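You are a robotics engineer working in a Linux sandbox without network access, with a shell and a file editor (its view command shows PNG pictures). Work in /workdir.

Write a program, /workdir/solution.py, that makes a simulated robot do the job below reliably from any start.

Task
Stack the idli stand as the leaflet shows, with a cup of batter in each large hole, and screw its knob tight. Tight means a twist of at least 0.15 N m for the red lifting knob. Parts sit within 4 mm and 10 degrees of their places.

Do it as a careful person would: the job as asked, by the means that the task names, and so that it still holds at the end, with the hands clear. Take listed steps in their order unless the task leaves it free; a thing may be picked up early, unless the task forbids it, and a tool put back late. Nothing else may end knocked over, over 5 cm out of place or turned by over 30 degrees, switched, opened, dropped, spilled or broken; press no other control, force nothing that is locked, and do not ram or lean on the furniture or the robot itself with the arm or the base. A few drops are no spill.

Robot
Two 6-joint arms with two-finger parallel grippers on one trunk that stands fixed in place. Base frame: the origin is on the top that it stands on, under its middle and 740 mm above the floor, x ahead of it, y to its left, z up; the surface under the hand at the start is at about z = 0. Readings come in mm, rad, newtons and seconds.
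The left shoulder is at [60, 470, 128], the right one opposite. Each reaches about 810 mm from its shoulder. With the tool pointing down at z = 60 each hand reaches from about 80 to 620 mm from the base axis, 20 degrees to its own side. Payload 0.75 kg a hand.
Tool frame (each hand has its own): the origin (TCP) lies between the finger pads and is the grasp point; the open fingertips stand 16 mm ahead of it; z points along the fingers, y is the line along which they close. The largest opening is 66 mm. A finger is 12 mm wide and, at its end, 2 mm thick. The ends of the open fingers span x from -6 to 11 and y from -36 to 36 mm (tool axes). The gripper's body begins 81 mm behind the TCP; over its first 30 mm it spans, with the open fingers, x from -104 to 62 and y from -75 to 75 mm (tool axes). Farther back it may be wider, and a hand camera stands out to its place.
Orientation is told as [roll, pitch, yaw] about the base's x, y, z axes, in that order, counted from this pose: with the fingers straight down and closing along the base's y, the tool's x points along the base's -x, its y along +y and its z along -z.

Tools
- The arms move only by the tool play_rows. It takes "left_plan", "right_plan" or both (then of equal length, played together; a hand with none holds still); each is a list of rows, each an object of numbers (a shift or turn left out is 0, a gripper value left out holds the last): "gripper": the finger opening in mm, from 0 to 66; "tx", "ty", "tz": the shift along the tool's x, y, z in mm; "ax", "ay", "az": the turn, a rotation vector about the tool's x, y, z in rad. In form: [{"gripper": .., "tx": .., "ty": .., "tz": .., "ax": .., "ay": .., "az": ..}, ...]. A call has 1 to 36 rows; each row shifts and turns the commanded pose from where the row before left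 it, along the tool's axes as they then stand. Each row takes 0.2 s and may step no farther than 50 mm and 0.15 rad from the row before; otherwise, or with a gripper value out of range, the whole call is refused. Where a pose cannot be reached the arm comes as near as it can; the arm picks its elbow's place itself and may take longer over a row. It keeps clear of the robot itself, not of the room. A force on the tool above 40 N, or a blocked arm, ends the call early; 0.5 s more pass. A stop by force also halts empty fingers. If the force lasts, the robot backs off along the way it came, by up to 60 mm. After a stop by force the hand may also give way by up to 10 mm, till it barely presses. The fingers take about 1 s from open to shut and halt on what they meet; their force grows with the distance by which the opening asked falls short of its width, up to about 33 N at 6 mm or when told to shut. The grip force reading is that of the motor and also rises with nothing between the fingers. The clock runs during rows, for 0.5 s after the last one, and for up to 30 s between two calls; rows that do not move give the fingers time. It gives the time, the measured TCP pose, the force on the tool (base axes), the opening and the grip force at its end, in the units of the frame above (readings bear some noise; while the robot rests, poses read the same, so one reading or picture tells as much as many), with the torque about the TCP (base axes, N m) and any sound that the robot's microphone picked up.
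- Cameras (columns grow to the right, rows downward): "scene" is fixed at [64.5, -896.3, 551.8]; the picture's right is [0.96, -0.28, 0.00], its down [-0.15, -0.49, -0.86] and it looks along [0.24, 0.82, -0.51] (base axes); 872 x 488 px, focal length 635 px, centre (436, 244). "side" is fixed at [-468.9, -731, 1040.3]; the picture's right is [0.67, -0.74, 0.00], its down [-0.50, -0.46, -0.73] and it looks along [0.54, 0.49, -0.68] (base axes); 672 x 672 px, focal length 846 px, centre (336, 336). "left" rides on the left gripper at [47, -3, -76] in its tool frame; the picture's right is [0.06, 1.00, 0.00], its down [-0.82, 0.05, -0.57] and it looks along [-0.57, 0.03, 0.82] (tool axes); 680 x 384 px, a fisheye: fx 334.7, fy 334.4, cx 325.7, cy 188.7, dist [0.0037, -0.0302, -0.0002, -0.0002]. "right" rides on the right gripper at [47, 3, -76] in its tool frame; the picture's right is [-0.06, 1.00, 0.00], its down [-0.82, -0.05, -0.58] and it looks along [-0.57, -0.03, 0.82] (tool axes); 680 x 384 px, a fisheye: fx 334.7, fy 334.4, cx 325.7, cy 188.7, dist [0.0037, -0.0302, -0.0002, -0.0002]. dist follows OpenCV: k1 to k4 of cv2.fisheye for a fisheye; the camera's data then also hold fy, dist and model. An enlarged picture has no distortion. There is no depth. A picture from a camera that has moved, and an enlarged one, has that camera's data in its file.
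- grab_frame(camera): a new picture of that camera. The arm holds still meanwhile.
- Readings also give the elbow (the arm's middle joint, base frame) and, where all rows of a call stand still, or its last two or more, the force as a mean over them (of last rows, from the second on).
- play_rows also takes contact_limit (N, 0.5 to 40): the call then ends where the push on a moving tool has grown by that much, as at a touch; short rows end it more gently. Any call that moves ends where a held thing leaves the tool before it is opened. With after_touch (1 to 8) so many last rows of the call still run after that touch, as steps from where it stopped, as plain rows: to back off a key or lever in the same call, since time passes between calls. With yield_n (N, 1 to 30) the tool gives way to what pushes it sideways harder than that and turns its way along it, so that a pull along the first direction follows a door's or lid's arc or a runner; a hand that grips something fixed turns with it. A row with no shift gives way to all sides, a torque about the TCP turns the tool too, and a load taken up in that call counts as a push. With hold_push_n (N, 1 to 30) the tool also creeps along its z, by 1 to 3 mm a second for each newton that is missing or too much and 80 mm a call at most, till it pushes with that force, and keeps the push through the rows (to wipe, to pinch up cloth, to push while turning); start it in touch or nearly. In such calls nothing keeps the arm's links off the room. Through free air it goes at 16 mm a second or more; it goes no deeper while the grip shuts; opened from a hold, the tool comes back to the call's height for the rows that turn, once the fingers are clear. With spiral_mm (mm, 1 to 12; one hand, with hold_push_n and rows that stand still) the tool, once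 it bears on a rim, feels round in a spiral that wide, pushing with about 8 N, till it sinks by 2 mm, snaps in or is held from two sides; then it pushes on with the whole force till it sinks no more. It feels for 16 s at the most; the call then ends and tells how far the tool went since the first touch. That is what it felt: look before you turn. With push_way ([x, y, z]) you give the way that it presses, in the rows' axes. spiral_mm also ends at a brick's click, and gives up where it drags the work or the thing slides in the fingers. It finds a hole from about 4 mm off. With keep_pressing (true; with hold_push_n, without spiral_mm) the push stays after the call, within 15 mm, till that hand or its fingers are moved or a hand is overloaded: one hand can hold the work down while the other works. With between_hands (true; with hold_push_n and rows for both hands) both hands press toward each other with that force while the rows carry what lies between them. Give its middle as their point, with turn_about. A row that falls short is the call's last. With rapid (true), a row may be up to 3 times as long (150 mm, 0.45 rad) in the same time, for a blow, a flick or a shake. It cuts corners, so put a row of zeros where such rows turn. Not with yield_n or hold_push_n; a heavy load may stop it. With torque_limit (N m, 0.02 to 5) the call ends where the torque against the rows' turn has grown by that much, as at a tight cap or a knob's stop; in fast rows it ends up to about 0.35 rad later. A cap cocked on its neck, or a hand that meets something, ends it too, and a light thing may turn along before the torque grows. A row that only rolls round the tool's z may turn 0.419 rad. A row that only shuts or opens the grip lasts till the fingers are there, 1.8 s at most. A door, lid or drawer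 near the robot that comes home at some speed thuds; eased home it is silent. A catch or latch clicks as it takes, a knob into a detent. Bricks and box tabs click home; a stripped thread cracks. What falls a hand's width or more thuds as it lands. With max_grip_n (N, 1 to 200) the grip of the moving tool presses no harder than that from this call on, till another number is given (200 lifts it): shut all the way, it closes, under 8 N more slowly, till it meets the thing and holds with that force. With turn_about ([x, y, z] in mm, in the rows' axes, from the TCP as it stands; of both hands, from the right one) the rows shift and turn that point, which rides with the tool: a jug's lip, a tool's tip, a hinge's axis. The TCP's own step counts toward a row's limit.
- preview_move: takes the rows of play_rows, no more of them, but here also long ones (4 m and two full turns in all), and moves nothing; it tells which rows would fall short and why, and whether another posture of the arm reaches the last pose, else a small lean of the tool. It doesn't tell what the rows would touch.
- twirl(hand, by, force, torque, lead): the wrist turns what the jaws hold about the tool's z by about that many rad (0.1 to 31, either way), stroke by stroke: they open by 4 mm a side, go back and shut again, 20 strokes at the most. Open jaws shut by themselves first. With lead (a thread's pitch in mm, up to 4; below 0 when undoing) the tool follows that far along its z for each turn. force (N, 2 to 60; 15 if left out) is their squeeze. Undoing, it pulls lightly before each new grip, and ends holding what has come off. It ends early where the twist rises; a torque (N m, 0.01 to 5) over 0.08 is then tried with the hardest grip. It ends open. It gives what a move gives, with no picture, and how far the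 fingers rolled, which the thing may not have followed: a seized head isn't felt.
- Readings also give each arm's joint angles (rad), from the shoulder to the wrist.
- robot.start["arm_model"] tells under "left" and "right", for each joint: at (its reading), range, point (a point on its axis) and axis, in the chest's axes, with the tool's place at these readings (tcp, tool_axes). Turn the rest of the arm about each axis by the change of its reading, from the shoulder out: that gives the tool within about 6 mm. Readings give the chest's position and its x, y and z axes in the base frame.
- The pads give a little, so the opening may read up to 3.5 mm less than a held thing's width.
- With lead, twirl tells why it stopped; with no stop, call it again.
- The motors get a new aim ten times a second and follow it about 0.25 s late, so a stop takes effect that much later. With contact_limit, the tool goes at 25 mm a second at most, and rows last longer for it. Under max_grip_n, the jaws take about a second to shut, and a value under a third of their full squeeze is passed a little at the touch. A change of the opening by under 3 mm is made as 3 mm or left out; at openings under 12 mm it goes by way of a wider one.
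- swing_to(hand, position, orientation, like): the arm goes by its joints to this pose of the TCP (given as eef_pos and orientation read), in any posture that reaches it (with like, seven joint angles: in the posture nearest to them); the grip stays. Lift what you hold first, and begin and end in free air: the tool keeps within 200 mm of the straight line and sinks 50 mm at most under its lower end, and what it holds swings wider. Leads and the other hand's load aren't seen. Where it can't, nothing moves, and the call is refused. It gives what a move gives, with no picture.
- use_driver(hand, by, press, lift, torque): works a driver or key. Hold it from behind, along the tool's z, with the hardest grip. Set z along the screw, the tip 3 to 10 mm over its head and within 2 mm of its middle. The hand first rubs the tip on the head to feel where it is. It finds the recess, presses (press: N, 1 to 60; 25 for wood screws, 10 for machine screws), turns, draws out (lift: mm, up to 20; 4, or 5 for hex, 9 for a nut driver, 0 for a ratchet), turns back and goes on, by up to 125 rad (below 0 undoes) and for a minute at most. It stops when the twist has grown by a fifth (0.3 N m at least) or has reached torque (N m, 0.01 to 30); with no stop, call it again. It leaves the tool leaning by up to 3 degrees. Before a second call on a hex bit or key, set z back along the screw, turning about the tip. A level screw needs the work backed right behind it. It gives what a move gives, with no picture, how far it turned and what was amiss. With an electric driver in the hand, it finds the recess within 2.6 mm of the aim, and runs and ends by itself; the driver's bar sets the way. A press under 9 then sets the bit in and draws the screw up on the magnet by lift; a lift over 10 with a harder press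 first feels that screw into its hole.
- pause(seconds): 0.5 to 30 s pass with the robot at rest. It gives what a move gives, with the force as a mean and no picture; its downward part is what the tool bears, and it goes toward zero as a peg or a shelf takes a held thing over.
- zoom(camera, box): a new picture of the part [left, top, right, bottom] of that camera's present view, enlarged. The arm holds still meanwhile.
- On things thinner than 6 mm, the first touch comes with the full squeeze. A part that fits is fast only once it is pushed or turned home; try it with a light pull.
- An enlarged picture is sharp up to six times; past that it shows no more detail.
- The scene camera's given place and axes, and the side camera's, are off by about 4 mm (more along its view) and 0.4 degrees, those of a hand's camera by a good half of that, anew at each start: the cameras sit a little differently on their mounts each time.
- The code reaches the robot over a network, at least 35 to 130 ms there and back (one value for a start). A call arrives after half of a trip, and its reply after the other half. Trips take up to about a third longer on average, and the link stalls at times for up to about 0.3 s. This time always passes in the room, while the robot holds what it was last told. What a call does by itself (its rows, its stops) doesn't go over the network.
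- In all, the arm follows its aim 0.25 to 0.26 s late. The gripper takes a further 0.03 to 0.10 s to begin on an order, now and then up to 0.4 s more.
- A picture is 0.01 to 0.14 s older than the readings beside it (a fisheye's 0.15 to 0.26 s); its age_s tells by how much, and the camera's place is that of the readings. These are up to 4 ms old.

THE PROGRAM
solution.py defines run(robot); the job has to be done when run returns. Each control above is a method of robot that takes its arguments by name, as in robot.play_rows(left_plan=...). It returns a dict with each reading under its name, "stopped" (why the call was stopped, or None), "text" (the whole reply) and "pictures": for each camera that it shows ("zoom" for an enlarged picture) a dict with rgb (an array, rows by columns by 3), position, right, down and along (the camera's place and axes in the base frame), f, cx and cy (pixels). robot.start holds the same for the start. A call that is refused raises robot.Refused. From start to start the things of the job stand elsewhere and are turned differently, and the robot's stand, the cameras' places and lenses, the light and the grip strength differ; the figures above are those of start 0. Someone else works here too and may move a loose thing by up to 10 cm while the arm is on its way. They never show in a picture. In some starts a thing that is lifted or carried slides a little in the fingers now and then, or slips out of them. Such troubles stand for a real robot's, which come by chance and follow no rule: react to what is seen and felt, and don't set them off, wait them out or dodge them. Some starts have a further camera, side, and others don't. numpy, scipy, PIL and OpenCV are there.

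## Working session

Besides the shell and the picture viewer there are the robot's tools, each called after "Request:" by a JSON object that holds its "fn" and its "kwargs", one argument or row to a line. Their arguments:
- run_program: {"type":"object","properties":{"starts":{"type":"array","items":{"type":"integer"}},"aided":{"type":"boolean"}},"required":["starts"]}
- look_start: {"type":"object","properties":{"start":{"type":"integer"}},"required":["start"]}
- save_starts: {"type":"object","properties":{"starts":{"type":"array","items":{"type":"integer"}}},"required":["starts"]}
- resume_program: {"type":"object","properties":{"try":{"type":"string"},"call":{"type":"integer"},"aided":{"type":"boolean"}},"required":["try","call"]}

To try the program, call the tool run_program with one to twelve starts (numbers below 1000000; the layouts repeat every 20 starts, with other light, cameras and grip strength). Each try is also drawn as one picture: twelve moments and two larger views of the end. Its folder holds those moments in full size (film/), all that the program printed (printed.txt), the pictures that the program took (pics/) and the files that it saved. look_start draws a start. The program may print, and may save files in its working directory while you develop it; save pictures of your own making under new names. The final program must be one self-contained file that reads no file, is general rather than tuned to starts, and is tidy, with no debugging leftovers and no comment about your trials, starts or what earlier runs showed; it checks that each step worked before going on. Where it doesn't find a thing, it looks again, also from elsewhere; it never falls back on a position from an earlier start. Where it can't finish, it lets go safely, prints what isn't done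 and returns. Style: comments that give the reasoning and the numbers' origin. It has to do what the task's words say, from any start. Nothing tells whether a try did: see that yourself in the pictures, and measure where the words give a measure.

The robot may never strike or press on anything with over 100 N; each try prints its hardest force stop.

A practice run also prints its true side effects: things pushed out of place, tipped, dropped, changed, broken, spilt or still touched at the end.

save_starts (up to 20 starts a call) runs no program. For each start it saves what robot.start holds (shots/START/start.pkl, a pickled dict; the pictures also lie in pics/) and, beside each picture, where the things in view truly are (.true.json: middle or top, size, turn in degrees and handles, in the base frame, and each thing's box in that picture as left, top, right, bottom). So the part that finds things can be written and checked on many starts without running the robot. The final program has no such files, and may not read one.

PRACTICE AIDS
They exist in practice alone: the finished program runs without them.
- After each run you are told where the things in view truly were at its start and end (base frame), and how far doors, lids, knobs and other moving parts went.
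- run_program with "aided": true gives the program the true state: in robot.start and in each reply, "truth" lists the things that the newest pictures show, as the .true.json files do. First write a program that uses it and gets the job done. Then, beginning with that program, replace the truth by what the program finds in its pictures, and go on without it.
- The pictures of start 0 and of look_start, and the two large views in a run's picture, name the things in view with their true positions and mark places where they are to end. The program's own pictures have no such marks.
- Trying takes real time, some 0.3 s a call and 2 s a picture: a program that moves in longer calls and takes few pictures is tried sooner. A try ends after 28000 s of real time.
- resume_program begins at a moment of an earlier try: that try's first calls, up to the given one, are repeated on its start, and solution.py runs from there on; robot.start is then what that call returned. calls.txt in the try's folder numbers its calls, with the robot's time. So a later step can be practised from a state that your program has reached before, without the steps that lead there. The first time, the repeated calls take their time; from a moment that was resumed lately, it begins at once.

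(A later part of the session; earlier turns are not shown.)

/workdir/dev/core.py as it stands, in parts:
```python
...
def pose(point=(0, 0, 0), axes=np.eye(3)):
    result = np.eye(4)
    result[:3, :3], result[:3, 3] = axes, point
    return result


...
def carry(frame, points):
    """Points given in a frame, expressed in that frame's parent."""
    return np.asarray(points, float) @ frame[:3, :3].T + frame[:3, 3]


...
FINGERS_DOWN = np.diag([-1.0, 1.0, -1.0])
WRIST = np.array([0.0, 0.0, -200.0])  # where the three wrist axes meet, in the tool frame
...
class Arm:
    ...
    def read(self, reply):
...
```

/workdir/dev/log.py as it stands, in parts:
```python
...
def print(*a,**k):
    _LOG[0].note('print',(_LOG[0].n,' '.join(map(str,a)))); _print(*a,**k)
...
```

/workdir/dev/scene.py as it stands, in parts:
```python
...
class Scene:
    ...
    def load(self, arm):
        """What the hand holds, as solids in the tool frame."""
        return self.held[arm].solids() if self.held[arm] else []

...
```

```bash
cd /workdir; cat dev/log.py dev/rd.py dev/show.py dev/off.py dev/fitview.py dev/mkstate.py; ls; ls tries 2>/dev/null | head -40
```

```text
# ---- dev only: logging wrapper
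import pickle as _pk, traceback as _tb, time as _tm
np.set_printoptions(suppress=True,linewidth=200)
_LOG=[None]
class _Log:
    def __init__(s,robot):
        s._r=robot; s.start=robot.start; s.Refused=robot.Refused; s._f=open('log.pkl','wb'); s.n=0; _LOG[0]=s
        s._put('start',{},robot.start)
    def _put(s,name,kw,rep):
        o={k:v for k,v in rep.items() if k!='pictures'}; o['n']=s.n
        o['pictures']={c:{k:(v if k!='rgb' else cv2.imencode('.png',v)[1]) for k,v in p.items()} for c,p in rep.get('pictures',{}).items()}
        _pk.dump((name,kw,o),s._f); s._f.flush()
    def note(s,tag,obj):
        _pk.dump(('note',tag,obj),s._f); s._f.flush()
    def __getattr__(s,name):
        def f(**kw):
            rep=getattr(s._r,name)(**kw); s.n+=1; s._put(name,kw,rep); return rep
        return f
_follow=Arm.follow
def _f(s,path,*a,**k):
    q0=s.angles.copy()
    try: return _follow(s,path,*a,**k)
    finally:
        if len(path): _LOG[0].note('follow',dict(n=_LOG[0].n,arm=s.name,q0=q0,goal=path[-1],prev=path[max(len(path)-3,0)],q=s.angles.copy(),aim=s.aim,push=s.push,tq=s.gravity_torques(s.angles),miss=difference(s.tool,s.true_tool(path[-1])),tool=s.tool,who=[f.name for f in _tb.extract_stack()[-5:-1]]))
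Arm.follow=_f
_look=Arm.look
def _l(s,*a,**k):
    p=_look(s,*a,**k); p.n=_LOG[0].n; _LOG[0].note('look',dict(n=p.n,arm=s.name,errors=s.errors.copy(),gap=s.gap,who=[f.name for f in _tb.extract_stack()[-5:-1]])); return p
Arm.look=_l
_lookc=Arm.look_closely
def _lc(s,*a,**k):
    p=_lookc(s,*a,**k); p.n=_LOG[0].n; _LOG[0].note('look',dict(n=p.n,arm=s.name,errors=s.errors.copy(),gap=s.gap,who=[f.name for f in _tb.extract_stack()[-5:-1]])); return p
Arm.look_closely=_lc
_fit=Picture.fit
def _ft(s,outline,guess,spread,reach,solids=()):
    r=_fit(s,outline,guess,spread,reach,solids); who=[f.name for f in _tb.extract_stack()[-4:-1]]
    if 'sightings' not in who and 'find' not in who and 'calibrate_on_plates' not in who:
        fr=r.frame if r else inverse(s.camera)@guess; X=carry(fr,outline(inverse(fr)[:3,3])[:,:3]); X=X[s.shows(X,solids)] if len(X) else X
        _LOG[0].note('fit',dict(n=getattr(s,'n',0),who=who,guess=guess,base=r and r.in_base,tool=r and r.in_tool,match=r and r.match,cover=r and r.cover,px=s.project(X)))
    return r
Picture.fit=_ft
_print=print
def print(*a,**k):
    _LOG[0].note('print',(_LOG[0].n,' '.join(map(str,a)))); _print(*a,**k)
def dbg(*a):
    _LOG[0].note('print',(_LOG[0].n,' '.join(str(np.round(x,3) if isinstance(x,(float,np.ndarray)) else x) for x in a)))
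_run=run
def run(robot):
    _run(_Log(robot))
import pickle,cv2,numpy as np,glob
def load(run,pics=True):
    if isinstance(run,int): run=glob.glob(f'/workdir/runs/{run:03d}_*')[0]
    out=[]
    with open(run+'/log.pkl','rb') as f:
        while True:
            try: e=pickle.load(f)
            except EOFError: break
            if e[0]!='note' and pics:
                for p in e[2]['pictures'].values(): p['rgb']=cv2.imdecode(p['rgb'],1)
            out.append(e)
    return out
import sys; sys.path.insert(0,'/workdir/dev'); import rd,numpy as np
np.set_printoptions(suppress=True,linewidth=200,precision=2)
run=sys.argv[1]; a=int(sys.argv[2]) if len(sys.argv)>2 else 0; b=int(sys.argv[3]) if len(sys.argv)>3 else 1e9; mv=len(sys.argv)>4
for n,t,o in rd.load('/workdir/runs/'+run,False):
    if n!='note':
        if a<=o['n']<=b and o.get('stopped'): print(o['n'],'STOP',o['stopped'])
        continue
    if t=='print' and a<=o[0]<=b: print(o[0],o[1].replace('array','').replace('np.float64','').replace('  ',' ').replace('  ',' '))
    if t=='follow' and mv and a<=o['n']<=b: print('   ',o['n'],o['who'][-1],o['miss'][:3],np.degrees(o['miss'][3:]),'dq',((o['goal']-o['q0'])*1e3).round().astype(int),'miss',((o['q']-o['goal'])*1e3).round(1))
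# dev only: rebuild Pictures (with the calibration of the moment) from a logged run
import sys,time,pickle,copy; sys.path.insert(0,'/workdir/dev')
for _p in ('core','parts','scene'): exec(open(f'/workdir/dev/{_p}.py').read())
import rd
np.set_printoptions(suppress=True,linewidth=200,precision=2)
class _R: pass
def looks(run,lo=0,hi=1e9,final=False):
    L=rd.load('/workdir/runs/'+run,False); r=_R(); r.start=L[0][2]
    dec=lambda p:{**p,'rgb':cv2.imdecode(p['rgb'],1)}
    r.start={**r.start,'pictures':{c:dec(p) for c,p in r.start['pictures'].items()}}
    arms={n:Arm(r,n) for n in ('left','right')}; last=None
    fin={o['arm']:o['errors'] for n,t,o in L if n=='note' and t=='look'}
    for n,t,o in L:
        if n!='note':
            if 'left_eef_pos' in o:
                for a in arms.values(): a.reply_=o
            last=o
        elif t=='look' and lo<=o['n']<=hi:
            a=copy.copy(arms[o['arm']]); a.read(a.reply_); a.errors=fin[o['arm']] if final else o['errors']
            d=dec(list(last['pictures'].values())[0]); p=Picture(d,a,o.get('scale',1)); p.data=d; p.n=o['n']; p.who=o['who']; p.fits=[f for m,u,f in L if m=='note' and u=='fit' and f['n']==p.n]
            if p.fisheye is None and p.fits and 'scale' not in o:
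                q=Picture(d,a,6*np.linalg.norm(carry(inverse(p.camera),p.fits[0]['guess'][:3,3]))/d['f']); q.n,q.who,q.fits,q.data=p.n,p.who,p.fits,d; p=q
            yield p
def draw(p,pts,col=(0,255,255),im=None,s=1):
    im=cv2.resize(p.rgb[:,:,::-1],None,fx=s,fy=s,interpolation=cv2.INTER_CUBIC) if im is None else im
    for u in pts: cv2.circle(im,tuple(np.round(((u+.5)*s-.5)*8).astype(int)),6,col,-1,cv2.LINE_AA,3)
    return im
def sheet(ims,cols,name='/workdir/pics/m.png'):
    ims=ims+[ims[0]*0]*(-len(ims)%cols); cv2.imwrite(name,np.vstack([np.hstack(ims[i:i+cols]) for i in range(0,len(ims),cols)]))
# fitview RUN scale cols n n n ... : logged pictures with the fits drawn in
exec(open('/workdir/dev/off.py').read())
run,s,cols=sys.argv[1],float(sys.argv[2]),int(sys.argv[3]); ns=[int(a) for a in sys.argv[4:]]; ims=[]
for p in looks(run,min(ns),max(ns)):
    if p.n in ns:
        k=s*384/p.rgb.shape[0]; im=draw(p,[],s=k)
        for f,c in zip(p.fits,[(0,255,255),(255,0,255),(255,255,0),(0,0,255)]*20): draw(p,f['px'],c,im,k)
        im=np.pad(im,((0,0),(0,int(round(680*s))-im.shape[1]),(0,0)))[:int(384*s)]
        cv2.putText(im,f'{p.n} {p.who[-1]}',(4,16),0,.5,(0,255,255),1); ims.append(im)
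sheet(ims,cols)
# dev only: state for experiments resumed from run 009
import sys,pickle,base64; sys.path.insert(0,'/workdir/dev'); import rd,numpy as np
L=rd.load('/workdir/runs/009_start0',False); N=int(sys.argv[1])
st=dict(L[0][2]); st['pictures']={c:{k:v for k,v in p.items() if k!='rgb'} for c,p in st['pictures'].items()}
err={}
for n,t,o in L:
    if n=='note' and t=='look' and o['n']<=N+1: err[o['arm']]=o['errors'].tolist()
    if n=='note' and t=='fit' and o['n']==784 and o['who'][-1]=='measure_held': held=o['tool'].tolist()
import json
open('/workdir/dev/state.py','w').write('\nimport json\nSTATE=json.loads(%r)\n'%json.dumps(dict(start=st,err=err,held=held),default=lambda a:np.asarray(a).tolist()))
dev
mont.py
pics
runs
shots
solution.py
start0
summ.py
```

```bash
cd /workdir && sed -n 400,450p dev/core.py; ls runs; ls runs/015_start2; cat dev/mock.py
```

```text
        self.aim = None  # the joint angles of the commanded pose, while that is known
        self.push = np.zeros(6)  # how hard each joint leans on its friction, from -1 to 1
        self.bias = np.zeros(6)  # what the joints lately lagged beyond the model
        self.read(robot.start)
        self.mount = inverse(self.read_pose) @ camera_pose(robot.start['pictures'][name])
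        self.whole_picture = Picture(robot.start['pictures'][name], self)

    def read(self, reply):
        name = self.name
        self.reply = reply
        axes = Rotation.from_euler('xyz', reply[name + '_orientation']).as_matrix() @ FINGERS_DOWN
        self.read_pose = pose(reply[name + '_eef_pos'], axes)
        # The pose is read ten times finer than the joint angles, so these are worked out from it.
        self.angles = self.angles_for(self.read_pose, np.array(reply[name + '_joint angles'])[[0, 1, 3, 4, 5, 6]])
        self.gap = reply[name + '_finger_gap']

    def chain(self, angles, frame=np.eye(4), stretch=(0, 0, 0)):
        """The tool's pose, the joints' axes and points on them, and the three long links' directions."""
        axes, pivots, links = [], [], []
        for joint in range(6):
            axis, pivot = self.axes[joint], self.pivots[joint]
            axes.append(frame[:3, :3] @ axis)
            pivots.append(carry(frame, pivot))
            turn = rotation(axis * (angles[joint] - self.zero[joint]))
            frame = frame @ pose(pivot - turn @ pivot, turn)
            if joint in (1, 2, 4):
                links.append(frame[:3, :3] @ unit(self.pivots[joint + 1] - pivot))
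                frame = shifted(frame, links[-1] * stretch[len(links) - 1])
        return frame @ self.home, np.array(axes), np.array(pivots), np.array(links)

    def gravity_torques(self, angles):
        """Rough torques (N m) on the four joints that carry weight: masses at elbow, wrist and hand."""
        tool, axes, pivots, _ = self.chain(angles)
        masses = ((2, pivots[2], 0.6), (3, pivots[4], 0.5), (6, carry(tool, [-10, 0, -110]), 0.6))
        return np.array([sum(-0.00981 * mass * np.cross(point - pivots[joint], UP) @ axes[joint]
                             for beyond, point, mass in masses if beyond > joint) for joint in range(1, 5)])

    def true_chain(self, angles, torques=None):
        errors = self.errors
        torques = self.gravity_torques(angles) if torques is None else torques
        turn = rotation(errors[9:12])
        base = pose(errors[6:9] + self.shoulder - turn @ self.shoulder, turn)
        return self.chain(angles + errors[:6] + np.r_[0, errors[18:22] * torques, 0], base, errors[22:])

    def true_tool(self, angles):
        return self.true_chain(angles)[0]

    def true_mount(self):
        return self.mount @ pose(self.errors[12:15], rotation(self.errors[15:18]))

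    @property
002_start0
003_start0
004_start0
005_start0
005_start1
005_start2
006_start0
007_start0
008_start0
009_start0
010_start0
011_start0
012_start0
013_start0
014_start0
014_start3
015_start1
015_start13
015_start14
015_start19
015_start2
015_start4
calls.txt
film
film.png
log.pkl
pics
printed.txt
solution.py
# dev only: kinematic mock, vision always confirms the guess
import sys,pickle,json,glob,time,copy
for _p in ('core','parts','scene','survey','job'): exec(compile(open(f'/workdir/dev/{_p}.py').read(),_p,'exec'))
np.set_printoptions(suppress=True,linewidth=200,precision=1)
V=len(sys.argv)==2
def dbg(*a):
    if V and a[0] in('CUP','THREAD','spot','stand grip','over','stroke','twists'): print(*a)
Arm.SAG=Arm.SAG*0; Arm.PLAY=Arm.PLAY*0; Arm.PLAY_PER_LOAD=Arm.PLAY_PER_LOAD*0
class Mock:
    class Refused(Exception): pass
    def __init__(s,st):
        s.start=pickle.load(open(f'/workdir/shots/{st}/start.pkl','rb')); s.k={n:Arm(s,n) for n in('left','right')}; s.t=0; s.n=0; s.w=0; s.turn=0; s.pics=0
    def reply(s,stopped=None,m=0.09):
        r=dict(stopped=stopped); s.n+=1
        for n,a in s.k.items():
            T=a.chain(a.angles)[0]; r[n+'_eef_pos']=T[:3,3].tolist(); r[n+'_orientation']=Rotation.from_matrix(T[:3,:3]@FINGERS_DOWN).as_euler('xyz').tolist()
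            r[n+'_joint angles']=np.insert(a.angles,2,0).tolist(); r[n+'_finger_gap']=a.gap; r[n+'_moment']=[0,0,m]; r[n+'_contact_force']=[0,0,0]; r[n+'_grasp_force']=0
        return r
    def play_rows(s,left_plan=None,right_plan=None,**o):
        a=s.k['left' if left_plan else 'right']; rows=left_plan or right_plan; assert len(rows)<=36,len(rows); s.t+=.5+.2*len(rows); stop=None
        for r in rows:
            t=np.array([r.get(k,0) for k in('tx','ty','tz')]); w=np.array([r.get(k,0) for k in('ax','ay','az')])
            assert np.linalg.norm(t)<=50 and (np.linalg.norm(w)<=.15 or set(r)=={'az'} and abs(w[2])<=.419),r
            if 'gripper' in r: a.gap=r['gripper'] or WIDTH[0]; s.t+=1
            a.angles=a.angles_for(a.chain(a.angles)[0]@pose(t,rotation(w)),a.angles)
            assert (a.angles>a.limits[:,0]).all() and (a.angles<a.limits[:,1]).all(),a.angles
            if 'torque_limit' in o:
                s.turn+=w[2]
                if s.turn>38: stop='torque'; break
        if 'hold_push_n' in o: a.angles=a.angles_for(a.chain(a.angles)[0]@pose([0,0,4+4.4*('spiral_mm' in o)]),a.angles)
        return s.reply(stop,.4 if s.turn>38 else .09)
    def swing_to(s,**k): s.t+=1; return s.reply()
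    def grab_frame(s,camera):
        a=s.k[camera]; c=a.chain(a.angles)[0]@a.mount; s.pics+=1
        return dict(pictures={camera:{**s.start['pictures'][camera],'position':c[:3,3],'right':c[:3,0],'down':c[:3,1],'along':c[:3,2]}})
    def zoom(s,camera,box): return dict(pictures=dict(zoom=s.grab_frame(camera)['pictures'][camera]))
Picture.fit=lambda s,o,g,*a,**k: Sighting(s,inverse(s.camera)@g,np.eye(6),.9,.9)
Picture.seek=lambda s,o,g,*a,**k: g
Kind.has_colour=lambda *a: True
WIDTH=[8]; _fetch=Job.fetch
def fetch(s,arm,kind,*a): WIDTH[0]=GRIPS[kind].width-1.5; return _fetch(s,arm,kind,*a)
Job.fetch=fetch
for st in map(int,sys.argv[1:]):
    th={}
    for f in glob.glob(f'/workdir/shots/{st}/pics/*.true.json'):
        for t in json.load(open(f))['things']: th[(t['name'],tuple(t['centre']))]=t
    def first(s):
        sc=s.scene
        for a in s.arms: sc.park(a)
        for (n,c),t in th.items():
            if 'base' in n: sc.stand=Stand(level_pose([*c[:2],24],wrap(t['yaw']*DEG,np.pi/2))); B=np.array([*c[:2],0])
            else:
                k=CUP if 'cup' in n else SPACER if 'spacer' in n else PLATE if 'plate' in n else None
                if k: sc.loose.append(Part(k,level_pose([*c[:2],k.rest],t['yaw']*DEG)))
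        for k,cnt,ds in((CUP,12,[(x,y) for x in(-155,-50,55) for y in(190,282,374,466)]),(SPACER,3,[(-150,-158),(-150,-213),(-150,-268)]),(PLATE,2,[(24,-214),(-108,-404)]),(WASHER,1,[(64,-367)]),(KNOB,1,[(66,-440)])):
            for d in sorted(ds,key=lambda d:-min([level_distance(p.point,B[:2]+d) for p in sc.loose if p.kind is k]+[999]))[:cnt-sum(p.kind is k for p in sc.loose)]: sc.loose.append(Part(k,level_pose([*(B[:2]+d),k.rest])))
        sc.unknown=[]; sc.fence_off_leaflet(max(B[0],*[p.point[0] for p in sc.loose if p.kind is PLATE])+88,B[1])
        Survey.free_spot=lambda s:np.array([220-20*(B[1]>40),np.clip(5,B[1]-20,B[1]+45),24])
    Survey.first=first; WIDTH[0]=7.5
    t=time.time(); r=Mock(st); print('== start',st,end=' '); run(r); print('   calls',r.n,'pics',r.pics,'clock',round(r.t),'cpu',round(time.time()-t),flush=True)
```

```bash
cd /workdir && cat > dev/q1.py <<'EOF'
import sys; sys.path.insert(0,'/workdir/dev'); import rd,glob,numpy as np
np.set_printoptions(suppress=True,linewidth=200,precision=2)
keys={}
for run in sorted(glob.glob('/workdir/runs/01[45]_*')+glob.glob('/workdir/runs/009_*')):
    L=rd.load(run,False)
    for i,(n,t,o) in enumerate(L):
        if n=='note': continue
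        for k in o: keys[k]=keys.get(k,0)+1
        for k in o:
            if 'reach' in k:
                print(run[-12:],o['n'],k,'|',o[k]); arm=k.split()[0]
                print('    ',o[arm+'_eef_pos'],o[arm+'_orientation'],o[arm+'_joint angles'],o[arm+'_elbow'])
print(keys)
EOF
python3 dev/q1.py
```

```text
s/009_start0 379 left hand out of reach, approached as far as the arm can | row 10 (row 10: the arm would meet the robot's body; short by 4.0 mm and 0.0 rad)
     [146.1, 45.7, 121.7] [0.014, 0.517, -2.719] [1.581, 0.41, 0.0, 1.445, -0.473, 1.513, -1.059] [58.1, 296.0, 379.8]
/015_start13 248 left hand out of reach, approached as far as the arm can | row 29 (row 29: the arm would meet the robot's body; short by 10.0 mm and 0.052 rad)
     [119.0, 72.7, 122.0] [-0.009, 0.349, -2.726] [1.578, 0.281, 0.0, 1.595, -0.318, 1.429, -1.077] [59.2, 329.0, 400.1]
/015_start14 294 left hand out of reach, approached as far as the arm can | row 7 (row 7: the arm would meet the robot's body; short by 6.0 mm and 0.0 rad)
     [132.9, -10.3, 118.9] [0.077, 0.534, -2.857] [1.628, 0.529, 0.0, 1.267, -0.531, 1.477, -1.162] [48.0, 268.0, 357.1]
s/015_start2 149 left hand out of reach, approached as far as the arm can | row 6 (row 6: the arm would meet the robot's body; short by 17.0 mm and 0.0 rad)
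     [141.6, 31.6, 143.9] [0.035, 0.564, -2.742] [1.613, 0.435, 0.0, 1.346, -0.522, 1.587, -1.089] [53.0, 289.9, 374.9]
{'stopped': 4966, 'text': 4966, 'clock': 3681, 'left_eef_pos': 3681, 'left_orientation': 3681, 'left_contact_force': 3681, 'left_moment': 3681, 'left_finger_gap': 3681, 'left_grasp_force': 3681, 'left_joint angles': 3681, 'left_elbow': 3681, 'right_eef_pos': 3681, 'right_orientation': 3681, 'right_contact_force': 3681, 'right_moment': 3681, 'right_finger_gap': 3681, 'right_grasp_force': 3681, 'right_joint angles': 3681, 'right_elbow': 3681, 'chest position': 3681, 'chest axes': 3681, 'arm_model': 9, 'n': 4966, 'pictures': 4966, 'left_mean force': 3197, 'right_mean force': 3197, "left joints allow a turn about the tool's z of": 1971, "right joints allow a turn about the tool's z of": 1661, 'taken': 1222, '5.31 times; it has an f, cx and cy of its own': 1, '5.77 times; it has an f, cx and cy of its own': 4, '5.74 times; it has an f, cx and cy of its own': 3, '4.27 times; it has an f, cx and cy of its own': 1, '5.76 times; it has an f, cx and cy of its own': 8, '5.75 times; it has an f, cx and cy of its own': 2, 'left hand out of reach, approached as far as the arm can': 4, '5.33 times; it has an f, cx and cy of its own': 4, '4.52 times; it has an f, cx and cy of its own': 1, '5.32 times; it has an f, cx and cy of its own': 1, '5.20 times; it has an f, cx and cy of its own': 1, 'fingers rolled': 3, 'strokes': 3, 'stopped in row 9 (left hand)': 1, '5.28 times; it has an f, cx and cy of its own': 5, '4.43 times; it has an f, cx and cy of its own': 1, '5.26 times; it has an f, cx and cy of its own': 1, '4.79 times; it has an f, cx and cy of its own': 1, '5.23 times; it has an f, cx and cy of its own': 2, '5.19 times; it has an f, cx and cy of its own': 1, '4.96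 times; it has an f, cx and cy of its own': 2, 'the right tool went since the first touch': 6, '4.91 times; it has an f, cx and cy of its own': 1, 'stopped in row 4 (right hand)': 1, '4.51 times; it has an f, cx and cy of its own': 1, '4.87 times; it has an f, cx and cy of its own': 4, '5.09 times; it has an f, cx and cy of its own': 1, '5.05 times; it has an f, cx and cy of its own': 1, '5.12 times; it has an f, cx and cy of its own': 2, 'stopped in row 10 (right hand)': 1, '4.45 times; it has an f, cx and cy of its own': 1, '5.24 times; it has an f, cx and cy of its own': 2, '4.98 times; it has an f, cx and cy of its own': 1, '4.94 times; it has an f, cx and cy of its own': 1, '4.88 times; it has an f, cx and cy of its own': 1, 'stopped in row 3 (right hand)': 1, '4.42 times; it has an f, cx and cy of its own': 1, '4.44 times; it has an f, cx and cy of its own': 1, '4.64 times; it has an f, cx and cy of its own': 1, '4.62 times; it has an f, cx and cy of its own': 1, '5.21 times; it has an f, cx and cy of its own': 1, '5.06 times; it has an f, cx and cy of its own': 1, 'stopped in row 7 (right hand)': 1, '5.37 times; it has an f, cx and cy of its own': 1, '4.60 times; it has an f, cx and cy of its own': 1}
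```

View /workdir/start0/pics/000_side.png

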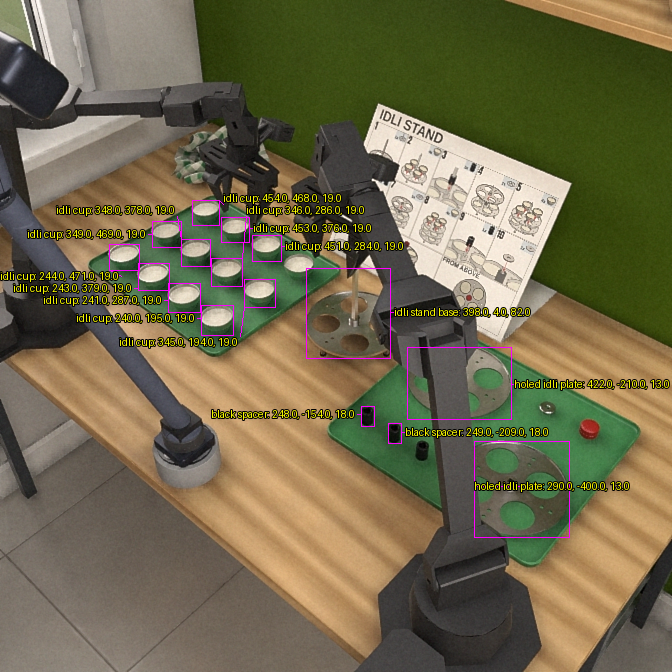

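View /workdir/start0/pics/000_scene.png

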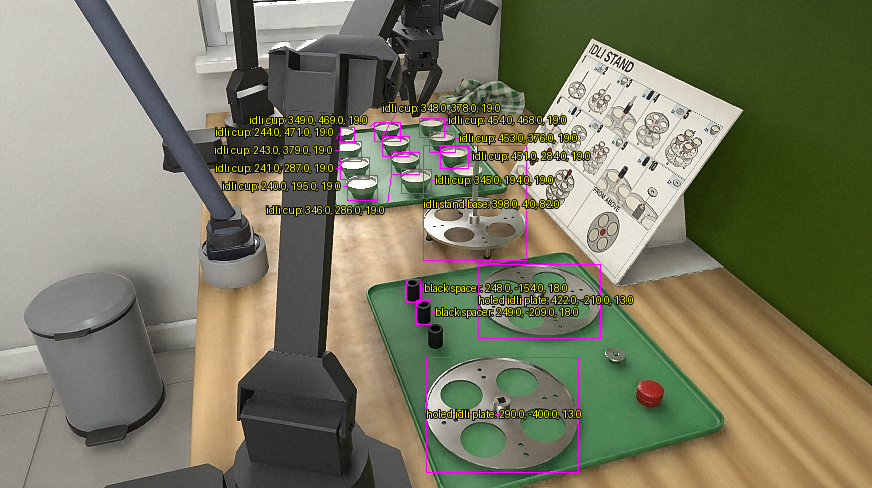

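```bash
cd /workdir && cat > dev/q2.py <<'EOF'
exec(open('/workdir/dev/off.py').read())
for run,n in (('009_start0',379),('015_start13',248),('015_start14',294),('015_start2',149)):
    L=rd.load('/workdir/runs/'+run,False)
    for nm,t,o in L:
        if nm!='note' and o['n']==n:
            T=pose(o['left_eef_pos'],Rotation.from_euler('xyz',o['left_orientation']).as_matrix()@FINGERS_DOWN)
            print(run,'wrist',carry(T,WRIST),'elbow',o['left_elbow'],'bracket',carry(T,[-104,0,-110]),'cam',carry(T,[62,0,-80]),'rail',carry(T,[0,75,-100]),carry(T,[0,-75,-100]))
            print(o['text'][:600])
EOF
python3 dev/q2.py; python3 - <<'EOF'
import pickle,glob
for s in range(20):
    d=pickle.load(open(f'/workdir/shots/{s}/start.pkl','rb'))
    print(s,d['chest position'],[ (c,[round(v) for v in p['position']]) for c,p in d['pictures'].items() if c in('scene','side')])
EOF
```

```text
009_start0 wrist [ 54.8    7.71 295.54] elbow [58.1, 296.0, 379.8] bracket [ 13.43 -12.27 165.91] cam [158.74  52.61 221.88] rail [130.73 -41.9  209.53] [ 70.17  95.32 207.71]
clock: 690.2
left_eef_pos: [146.1, 45.7, 121.7]
left_orientation: [0.014, 0.517, -2.719]
left_contact_force: [1.1, 6.7, -1.0]
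left_moment: [-0.03, -0.02, -0.06]
left_finger_gap: 56.4
left_grasp_force: 9.8
left_joint angles: [1.581, 0.41, 0.0, 1.445, -0.473, 1.513, -1.059]
left_elbow: [58.1, 296.0, 379.8]
left hand out of reach, approached as far as the arm can: row 10 (row 10: the arm would meet the robot's body; short by 4.0 mm and 0.0 rad)
right_eef_pos: [244.5, -427.8, 239.0]
right_orientation: [-0.023, 0.033, 0.028]
right_contact_force: [0.5, 0.1, -0.3]
right_moment: [0.0, 0.02, 0.01]
righ
015_start13 wrist [ 57.16  43.44 309.94] elbow [59.2, 329.0, 400.1] bracket [ -4.42  17.15 189.8 ] cam [147.57  84.52 218.38] rail [118.57 -10.45 215.33] [ 57.59 126.59 216.6 ]
clock: 564.1
left_eef_pos: [119.0, 72.7, 122.0]
left_orientation: [-0.009, 0.349, -2.726]
left_contact_force: [-0.3, 6.1, -1.5]
left_moment: [0.02, 0.0, 0.11]
left_finger_gap: 57.3
left_grasp_force: 13.7
left_joint angles: [1.578, 0.281, 0.0, 1.595, -0.318, 1.429, -1.077]
left_elbow: [59.2, 329.0, 400.1]
left hand out of reach, approached as far as the arm can: row 29 (row 29: the arm would meet the robot's body; short by 10.0 mm and 0.052 rad)
right_eef_pos: [246.2, -426.6, 239.6]
right_orientation: [-0.023, 0.011, 0.084]
right_contact_force: [1.8, 2.2, 1.5]
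right_moment: [-0.05, 0.0, 0.02]
r
015_start14 wrist [ 31.17 -24.03 290.55] elbow [48.0, 268.0, 357.1] bracket [ -8.97 -42.99 160.37] cam [143.43  -0.81 219.11] rail [100.21 -89.76 209.69] [ 63.86  55.43 199.76]
clock: 673.3
left_eef_pos: [132.9, -10.3, 118.9]
left_orientation: [0.077, 0.534, -2.857]
left_contact_force: [-0.9, -11.6, 0.0]
left_moment: [0.24, -0.05, 0.3]
left_finger_gap: 66.0
left_grasp_force: 0.1
left_joint angles: [1.628, 0.529, 0.0, 1.267, -0.531, 1.477, -1.162]
left_elbow: [48.0, 268.0, 357.1]
left hand out of reach, approached as far as the arm can: row 7 (row 7: the arm would meet the robot's body; short by 6.0 mm and 0.0 rad)
right_eef_pos: [259.4, -418.0, 240.9]
right_orientation: [0.042, -0.049, -0.001]
right_contact_force: [0.1, 0.3, -0.6]
right_moment: [-0.01, -0.02, 0.0]
ri
015_start2 wrist [ 40.45  -3.52 312.82] elbow [53.0, 289.9, 374.9] bracket [  5.   -21.91 181.21] cam [149.41  37.94 244.61] rail [118.89 -55.56 230.58] [ 63.16  83.63 226.14]
clock: 326.2
left_eef_pos: [141.6, 31.6, 143.9]
left_orientation: [0.035, 0.564, -2.742]
left_contact_force: [0.2, -7.2, 0.1]
left_moment: [0.06, -0.05, -0.03]
left_finger_gap: 65.9
left_grasp_force: 0.1
left_joint angles: [1.613, 0.435, 0.0, 1.346, -0.522, 1.587, -1.089]
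left_elbow: [53.0, 289.9, 374.9]
left hand out of reach, approached as far as the arm can: row 6 (row 6: the arm would meet the robot's body; short by 17.0 mm and 0.0 rad)
right_eef_pos: [239.7, -421.0, 240.9]
right_orientation: [0.052, 0.07, -0.024]
right_contact_force: [0.0, 0.4, 0.4]
right_moment: [0.0, -0.02, 0.03]
right_
0 [-0.1, 0.1, 128.1] [('scene', [64, -896, 552]), ('side', [-469, -731, 1040])]
1 [-0.0, -0.1, 128.2] [('scene', [523, -856, 592]), ('side', [-222, -726, 1200])]
2 [-0.1, -0.1, 128.1] [('scene', [95, -947, 445]), ('side', [520, -1506, 1037])]
3 [0.1, 0.2, 128.3] [('scene', [-350, 674, 583]), ('side', [-275, -878, 1050])]
4 [-0.1, -0.2, 127.9] [('scene', [313, -876, 598]), ('side', [-313, -874, 1000])]
5 [0.0, 0.1, 128.1] [('scene', [480, -898, 513]), ('side', [-132, -952, 1033])]
6 [0.1, -0.0, 128.0] [('scene', [524, -938, 396]), ('side', [-414, -881, 1533])]
7 [0.3, 0.2, 127.9] [('scene', [95, -976, 381]), ('side', [-531, -820, 921])]
8 [-0.0, -0.2, 127.9] [('scene', [-679, -927, 449]), ('side', [-269, -608, 778])]
9 [-0.0, 0.0, 127.9] [('scene', [498, -927, 458]), ('side', [-334, -1102, 1400])]
10 [-0.0, -0.0, 127.9] [('scene', [21, -949, 473]), ('side', [-475, -910, 884])]
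11 [0.1, -0.0, 127.9] [('scene', [627, -1241, 560]), ('side', [-423, -1321, 1091])]
12 [-0.1, -0.0, 127.8] [('scene', [317, -1314, 507]), ('side', [-998, -1424, 1377])]
13 [-0.1, -0.1, 128.1] [('scene', [195, -1386, 398]), ('side', [-308, 624, 1199])]
14 [-0.0, 0.0, 128.0] [('scene', [62, -1014, 345]), ('side', [-121, -912, 1150])]
15 [0.1, 0.1, 128.1] [('scene', [-390, -656, 595]), ('side', [-8, -215, 1139])]
16 [0.1, 0.1, 128.0] [('scene', [150, -982, 511]), ('side', [-73, -965, 1113])]
17 [0.1, -0.1, 128.1] [('scene', [364, -985, 359]), ('side', [-323, -628, 1228])]
18 [-0.0, -0.0, 128.0] [('scene', [-369, -668, 598]), ('side', [-104, -991, 1051])]
19 [-0.2, -0.0, 128.0] [('scene', [270, -906, 533]), ('side', [-356, -1487, 787])]
```

```bash
cd /workdir && python3 - <<'EOF'
import pickle,numpy as np
d=pickle.load(open('/workdir/shots/0/start.pkl','rb'))
def at_y0(c,u,v):
    p=d['pictures'][c]; r=np.array(p['along'])+(u-p['cx'])/p['f']*np.array(p['right'])+(v-p['cy'])/p['f']*np.array(p['down']); o=np.array(p['position']); return (o-r*o[1]/r[1]).round()
for u,v in ((92,0),(75,0),(110,0),(226,210),(213,213),(240,208),(200,245),(268,245),(210,225),(250,222)): print('scene',u,v,at_y0('scene',u,v))
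for u,v in ((0,205),(175,420),(165,425),(188,413)): print('side',u,v,at_y0('side',u,v))
EOF
for r in 2 13 14; do echo == $r; python3 dev/show.py 015_start$r | grep -E "CUP|spot" | head -8; done
```

```text
scene 92 0 [-105.    0.  411.]
scene 75 0 [-123.    0.  412.]
scene 110 0 [-85.   0. 410.]
scene 226 210 [  2.   0. 108.]
scene 213 213 [-17.   0. 105.]
scene 240 208 [ 22.   0. 108.]
scene 200 245 [-45.   0.  54.]
scene 268 245 [54.  0. 38.]
scene 210 225 [-25.   0.  86.]
scene 250 222 [33.  0. 82.]
side 0 205 [-165.    0.  559.]
side 175 420 [-13.   0. 107.]
side 165 425 [-31.   0. 111.]
side 188 413 [ 11.   0. 102.]
== 2
52 spot [220. 4. 24.] 90.95 129.016
111 CUP [-36.06 -36.06] -18.0 12.0
128 CUP [-36.06 36.06] -29.0 -156.0
147 CUP [ 36.06 -36.06] -29.0 66.0
151 CUP [ 36.06 -36.06] -29.0 66.0
153 CUP [ 36.06 -36.06] -29.0 66.0
155 CUP [ 36.06 -36.06] -29.0 66.0
157 CUP [ 36.06 -36.06] -29.0 66.0
== 13
52 spot [205. -26. 24.] 89.278 91.591
112 CUP [-36.06 -36.06] -24.0 -162.0
131 CUP [ 36.06 -36.06] -29.0 18.0
153 CUP [-36.06 36.06] -18.0 144.0
171 CUP [36.06 36.06] -29.0 60.0
240 CUP [-36.06 -36.06] -18.0 -162.0
264 CUP [ 36.06 -36.06] -29.0 18.0
285 CUP [-36.06 36.06] -24.0 138.0
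== 14
52 spot [195. -30. 24.] 88.849 91.049
111 CUP [-36.06 -36.06] -29.0 12.0
128 CUP [-36.06 36.06] -18.0 -168.0
148 CUP [ 36.06 -36.06] -29.0 66.0
168 CUP [36.06 36.06] -0.0 180.0
242 CUP [-36.06 -36.06] -29.0 18.0
263 CUP [-36.06 36.06] -29.0 -168.0
293 CUP [ 36.06 -36.06] -29.0 66.0
```

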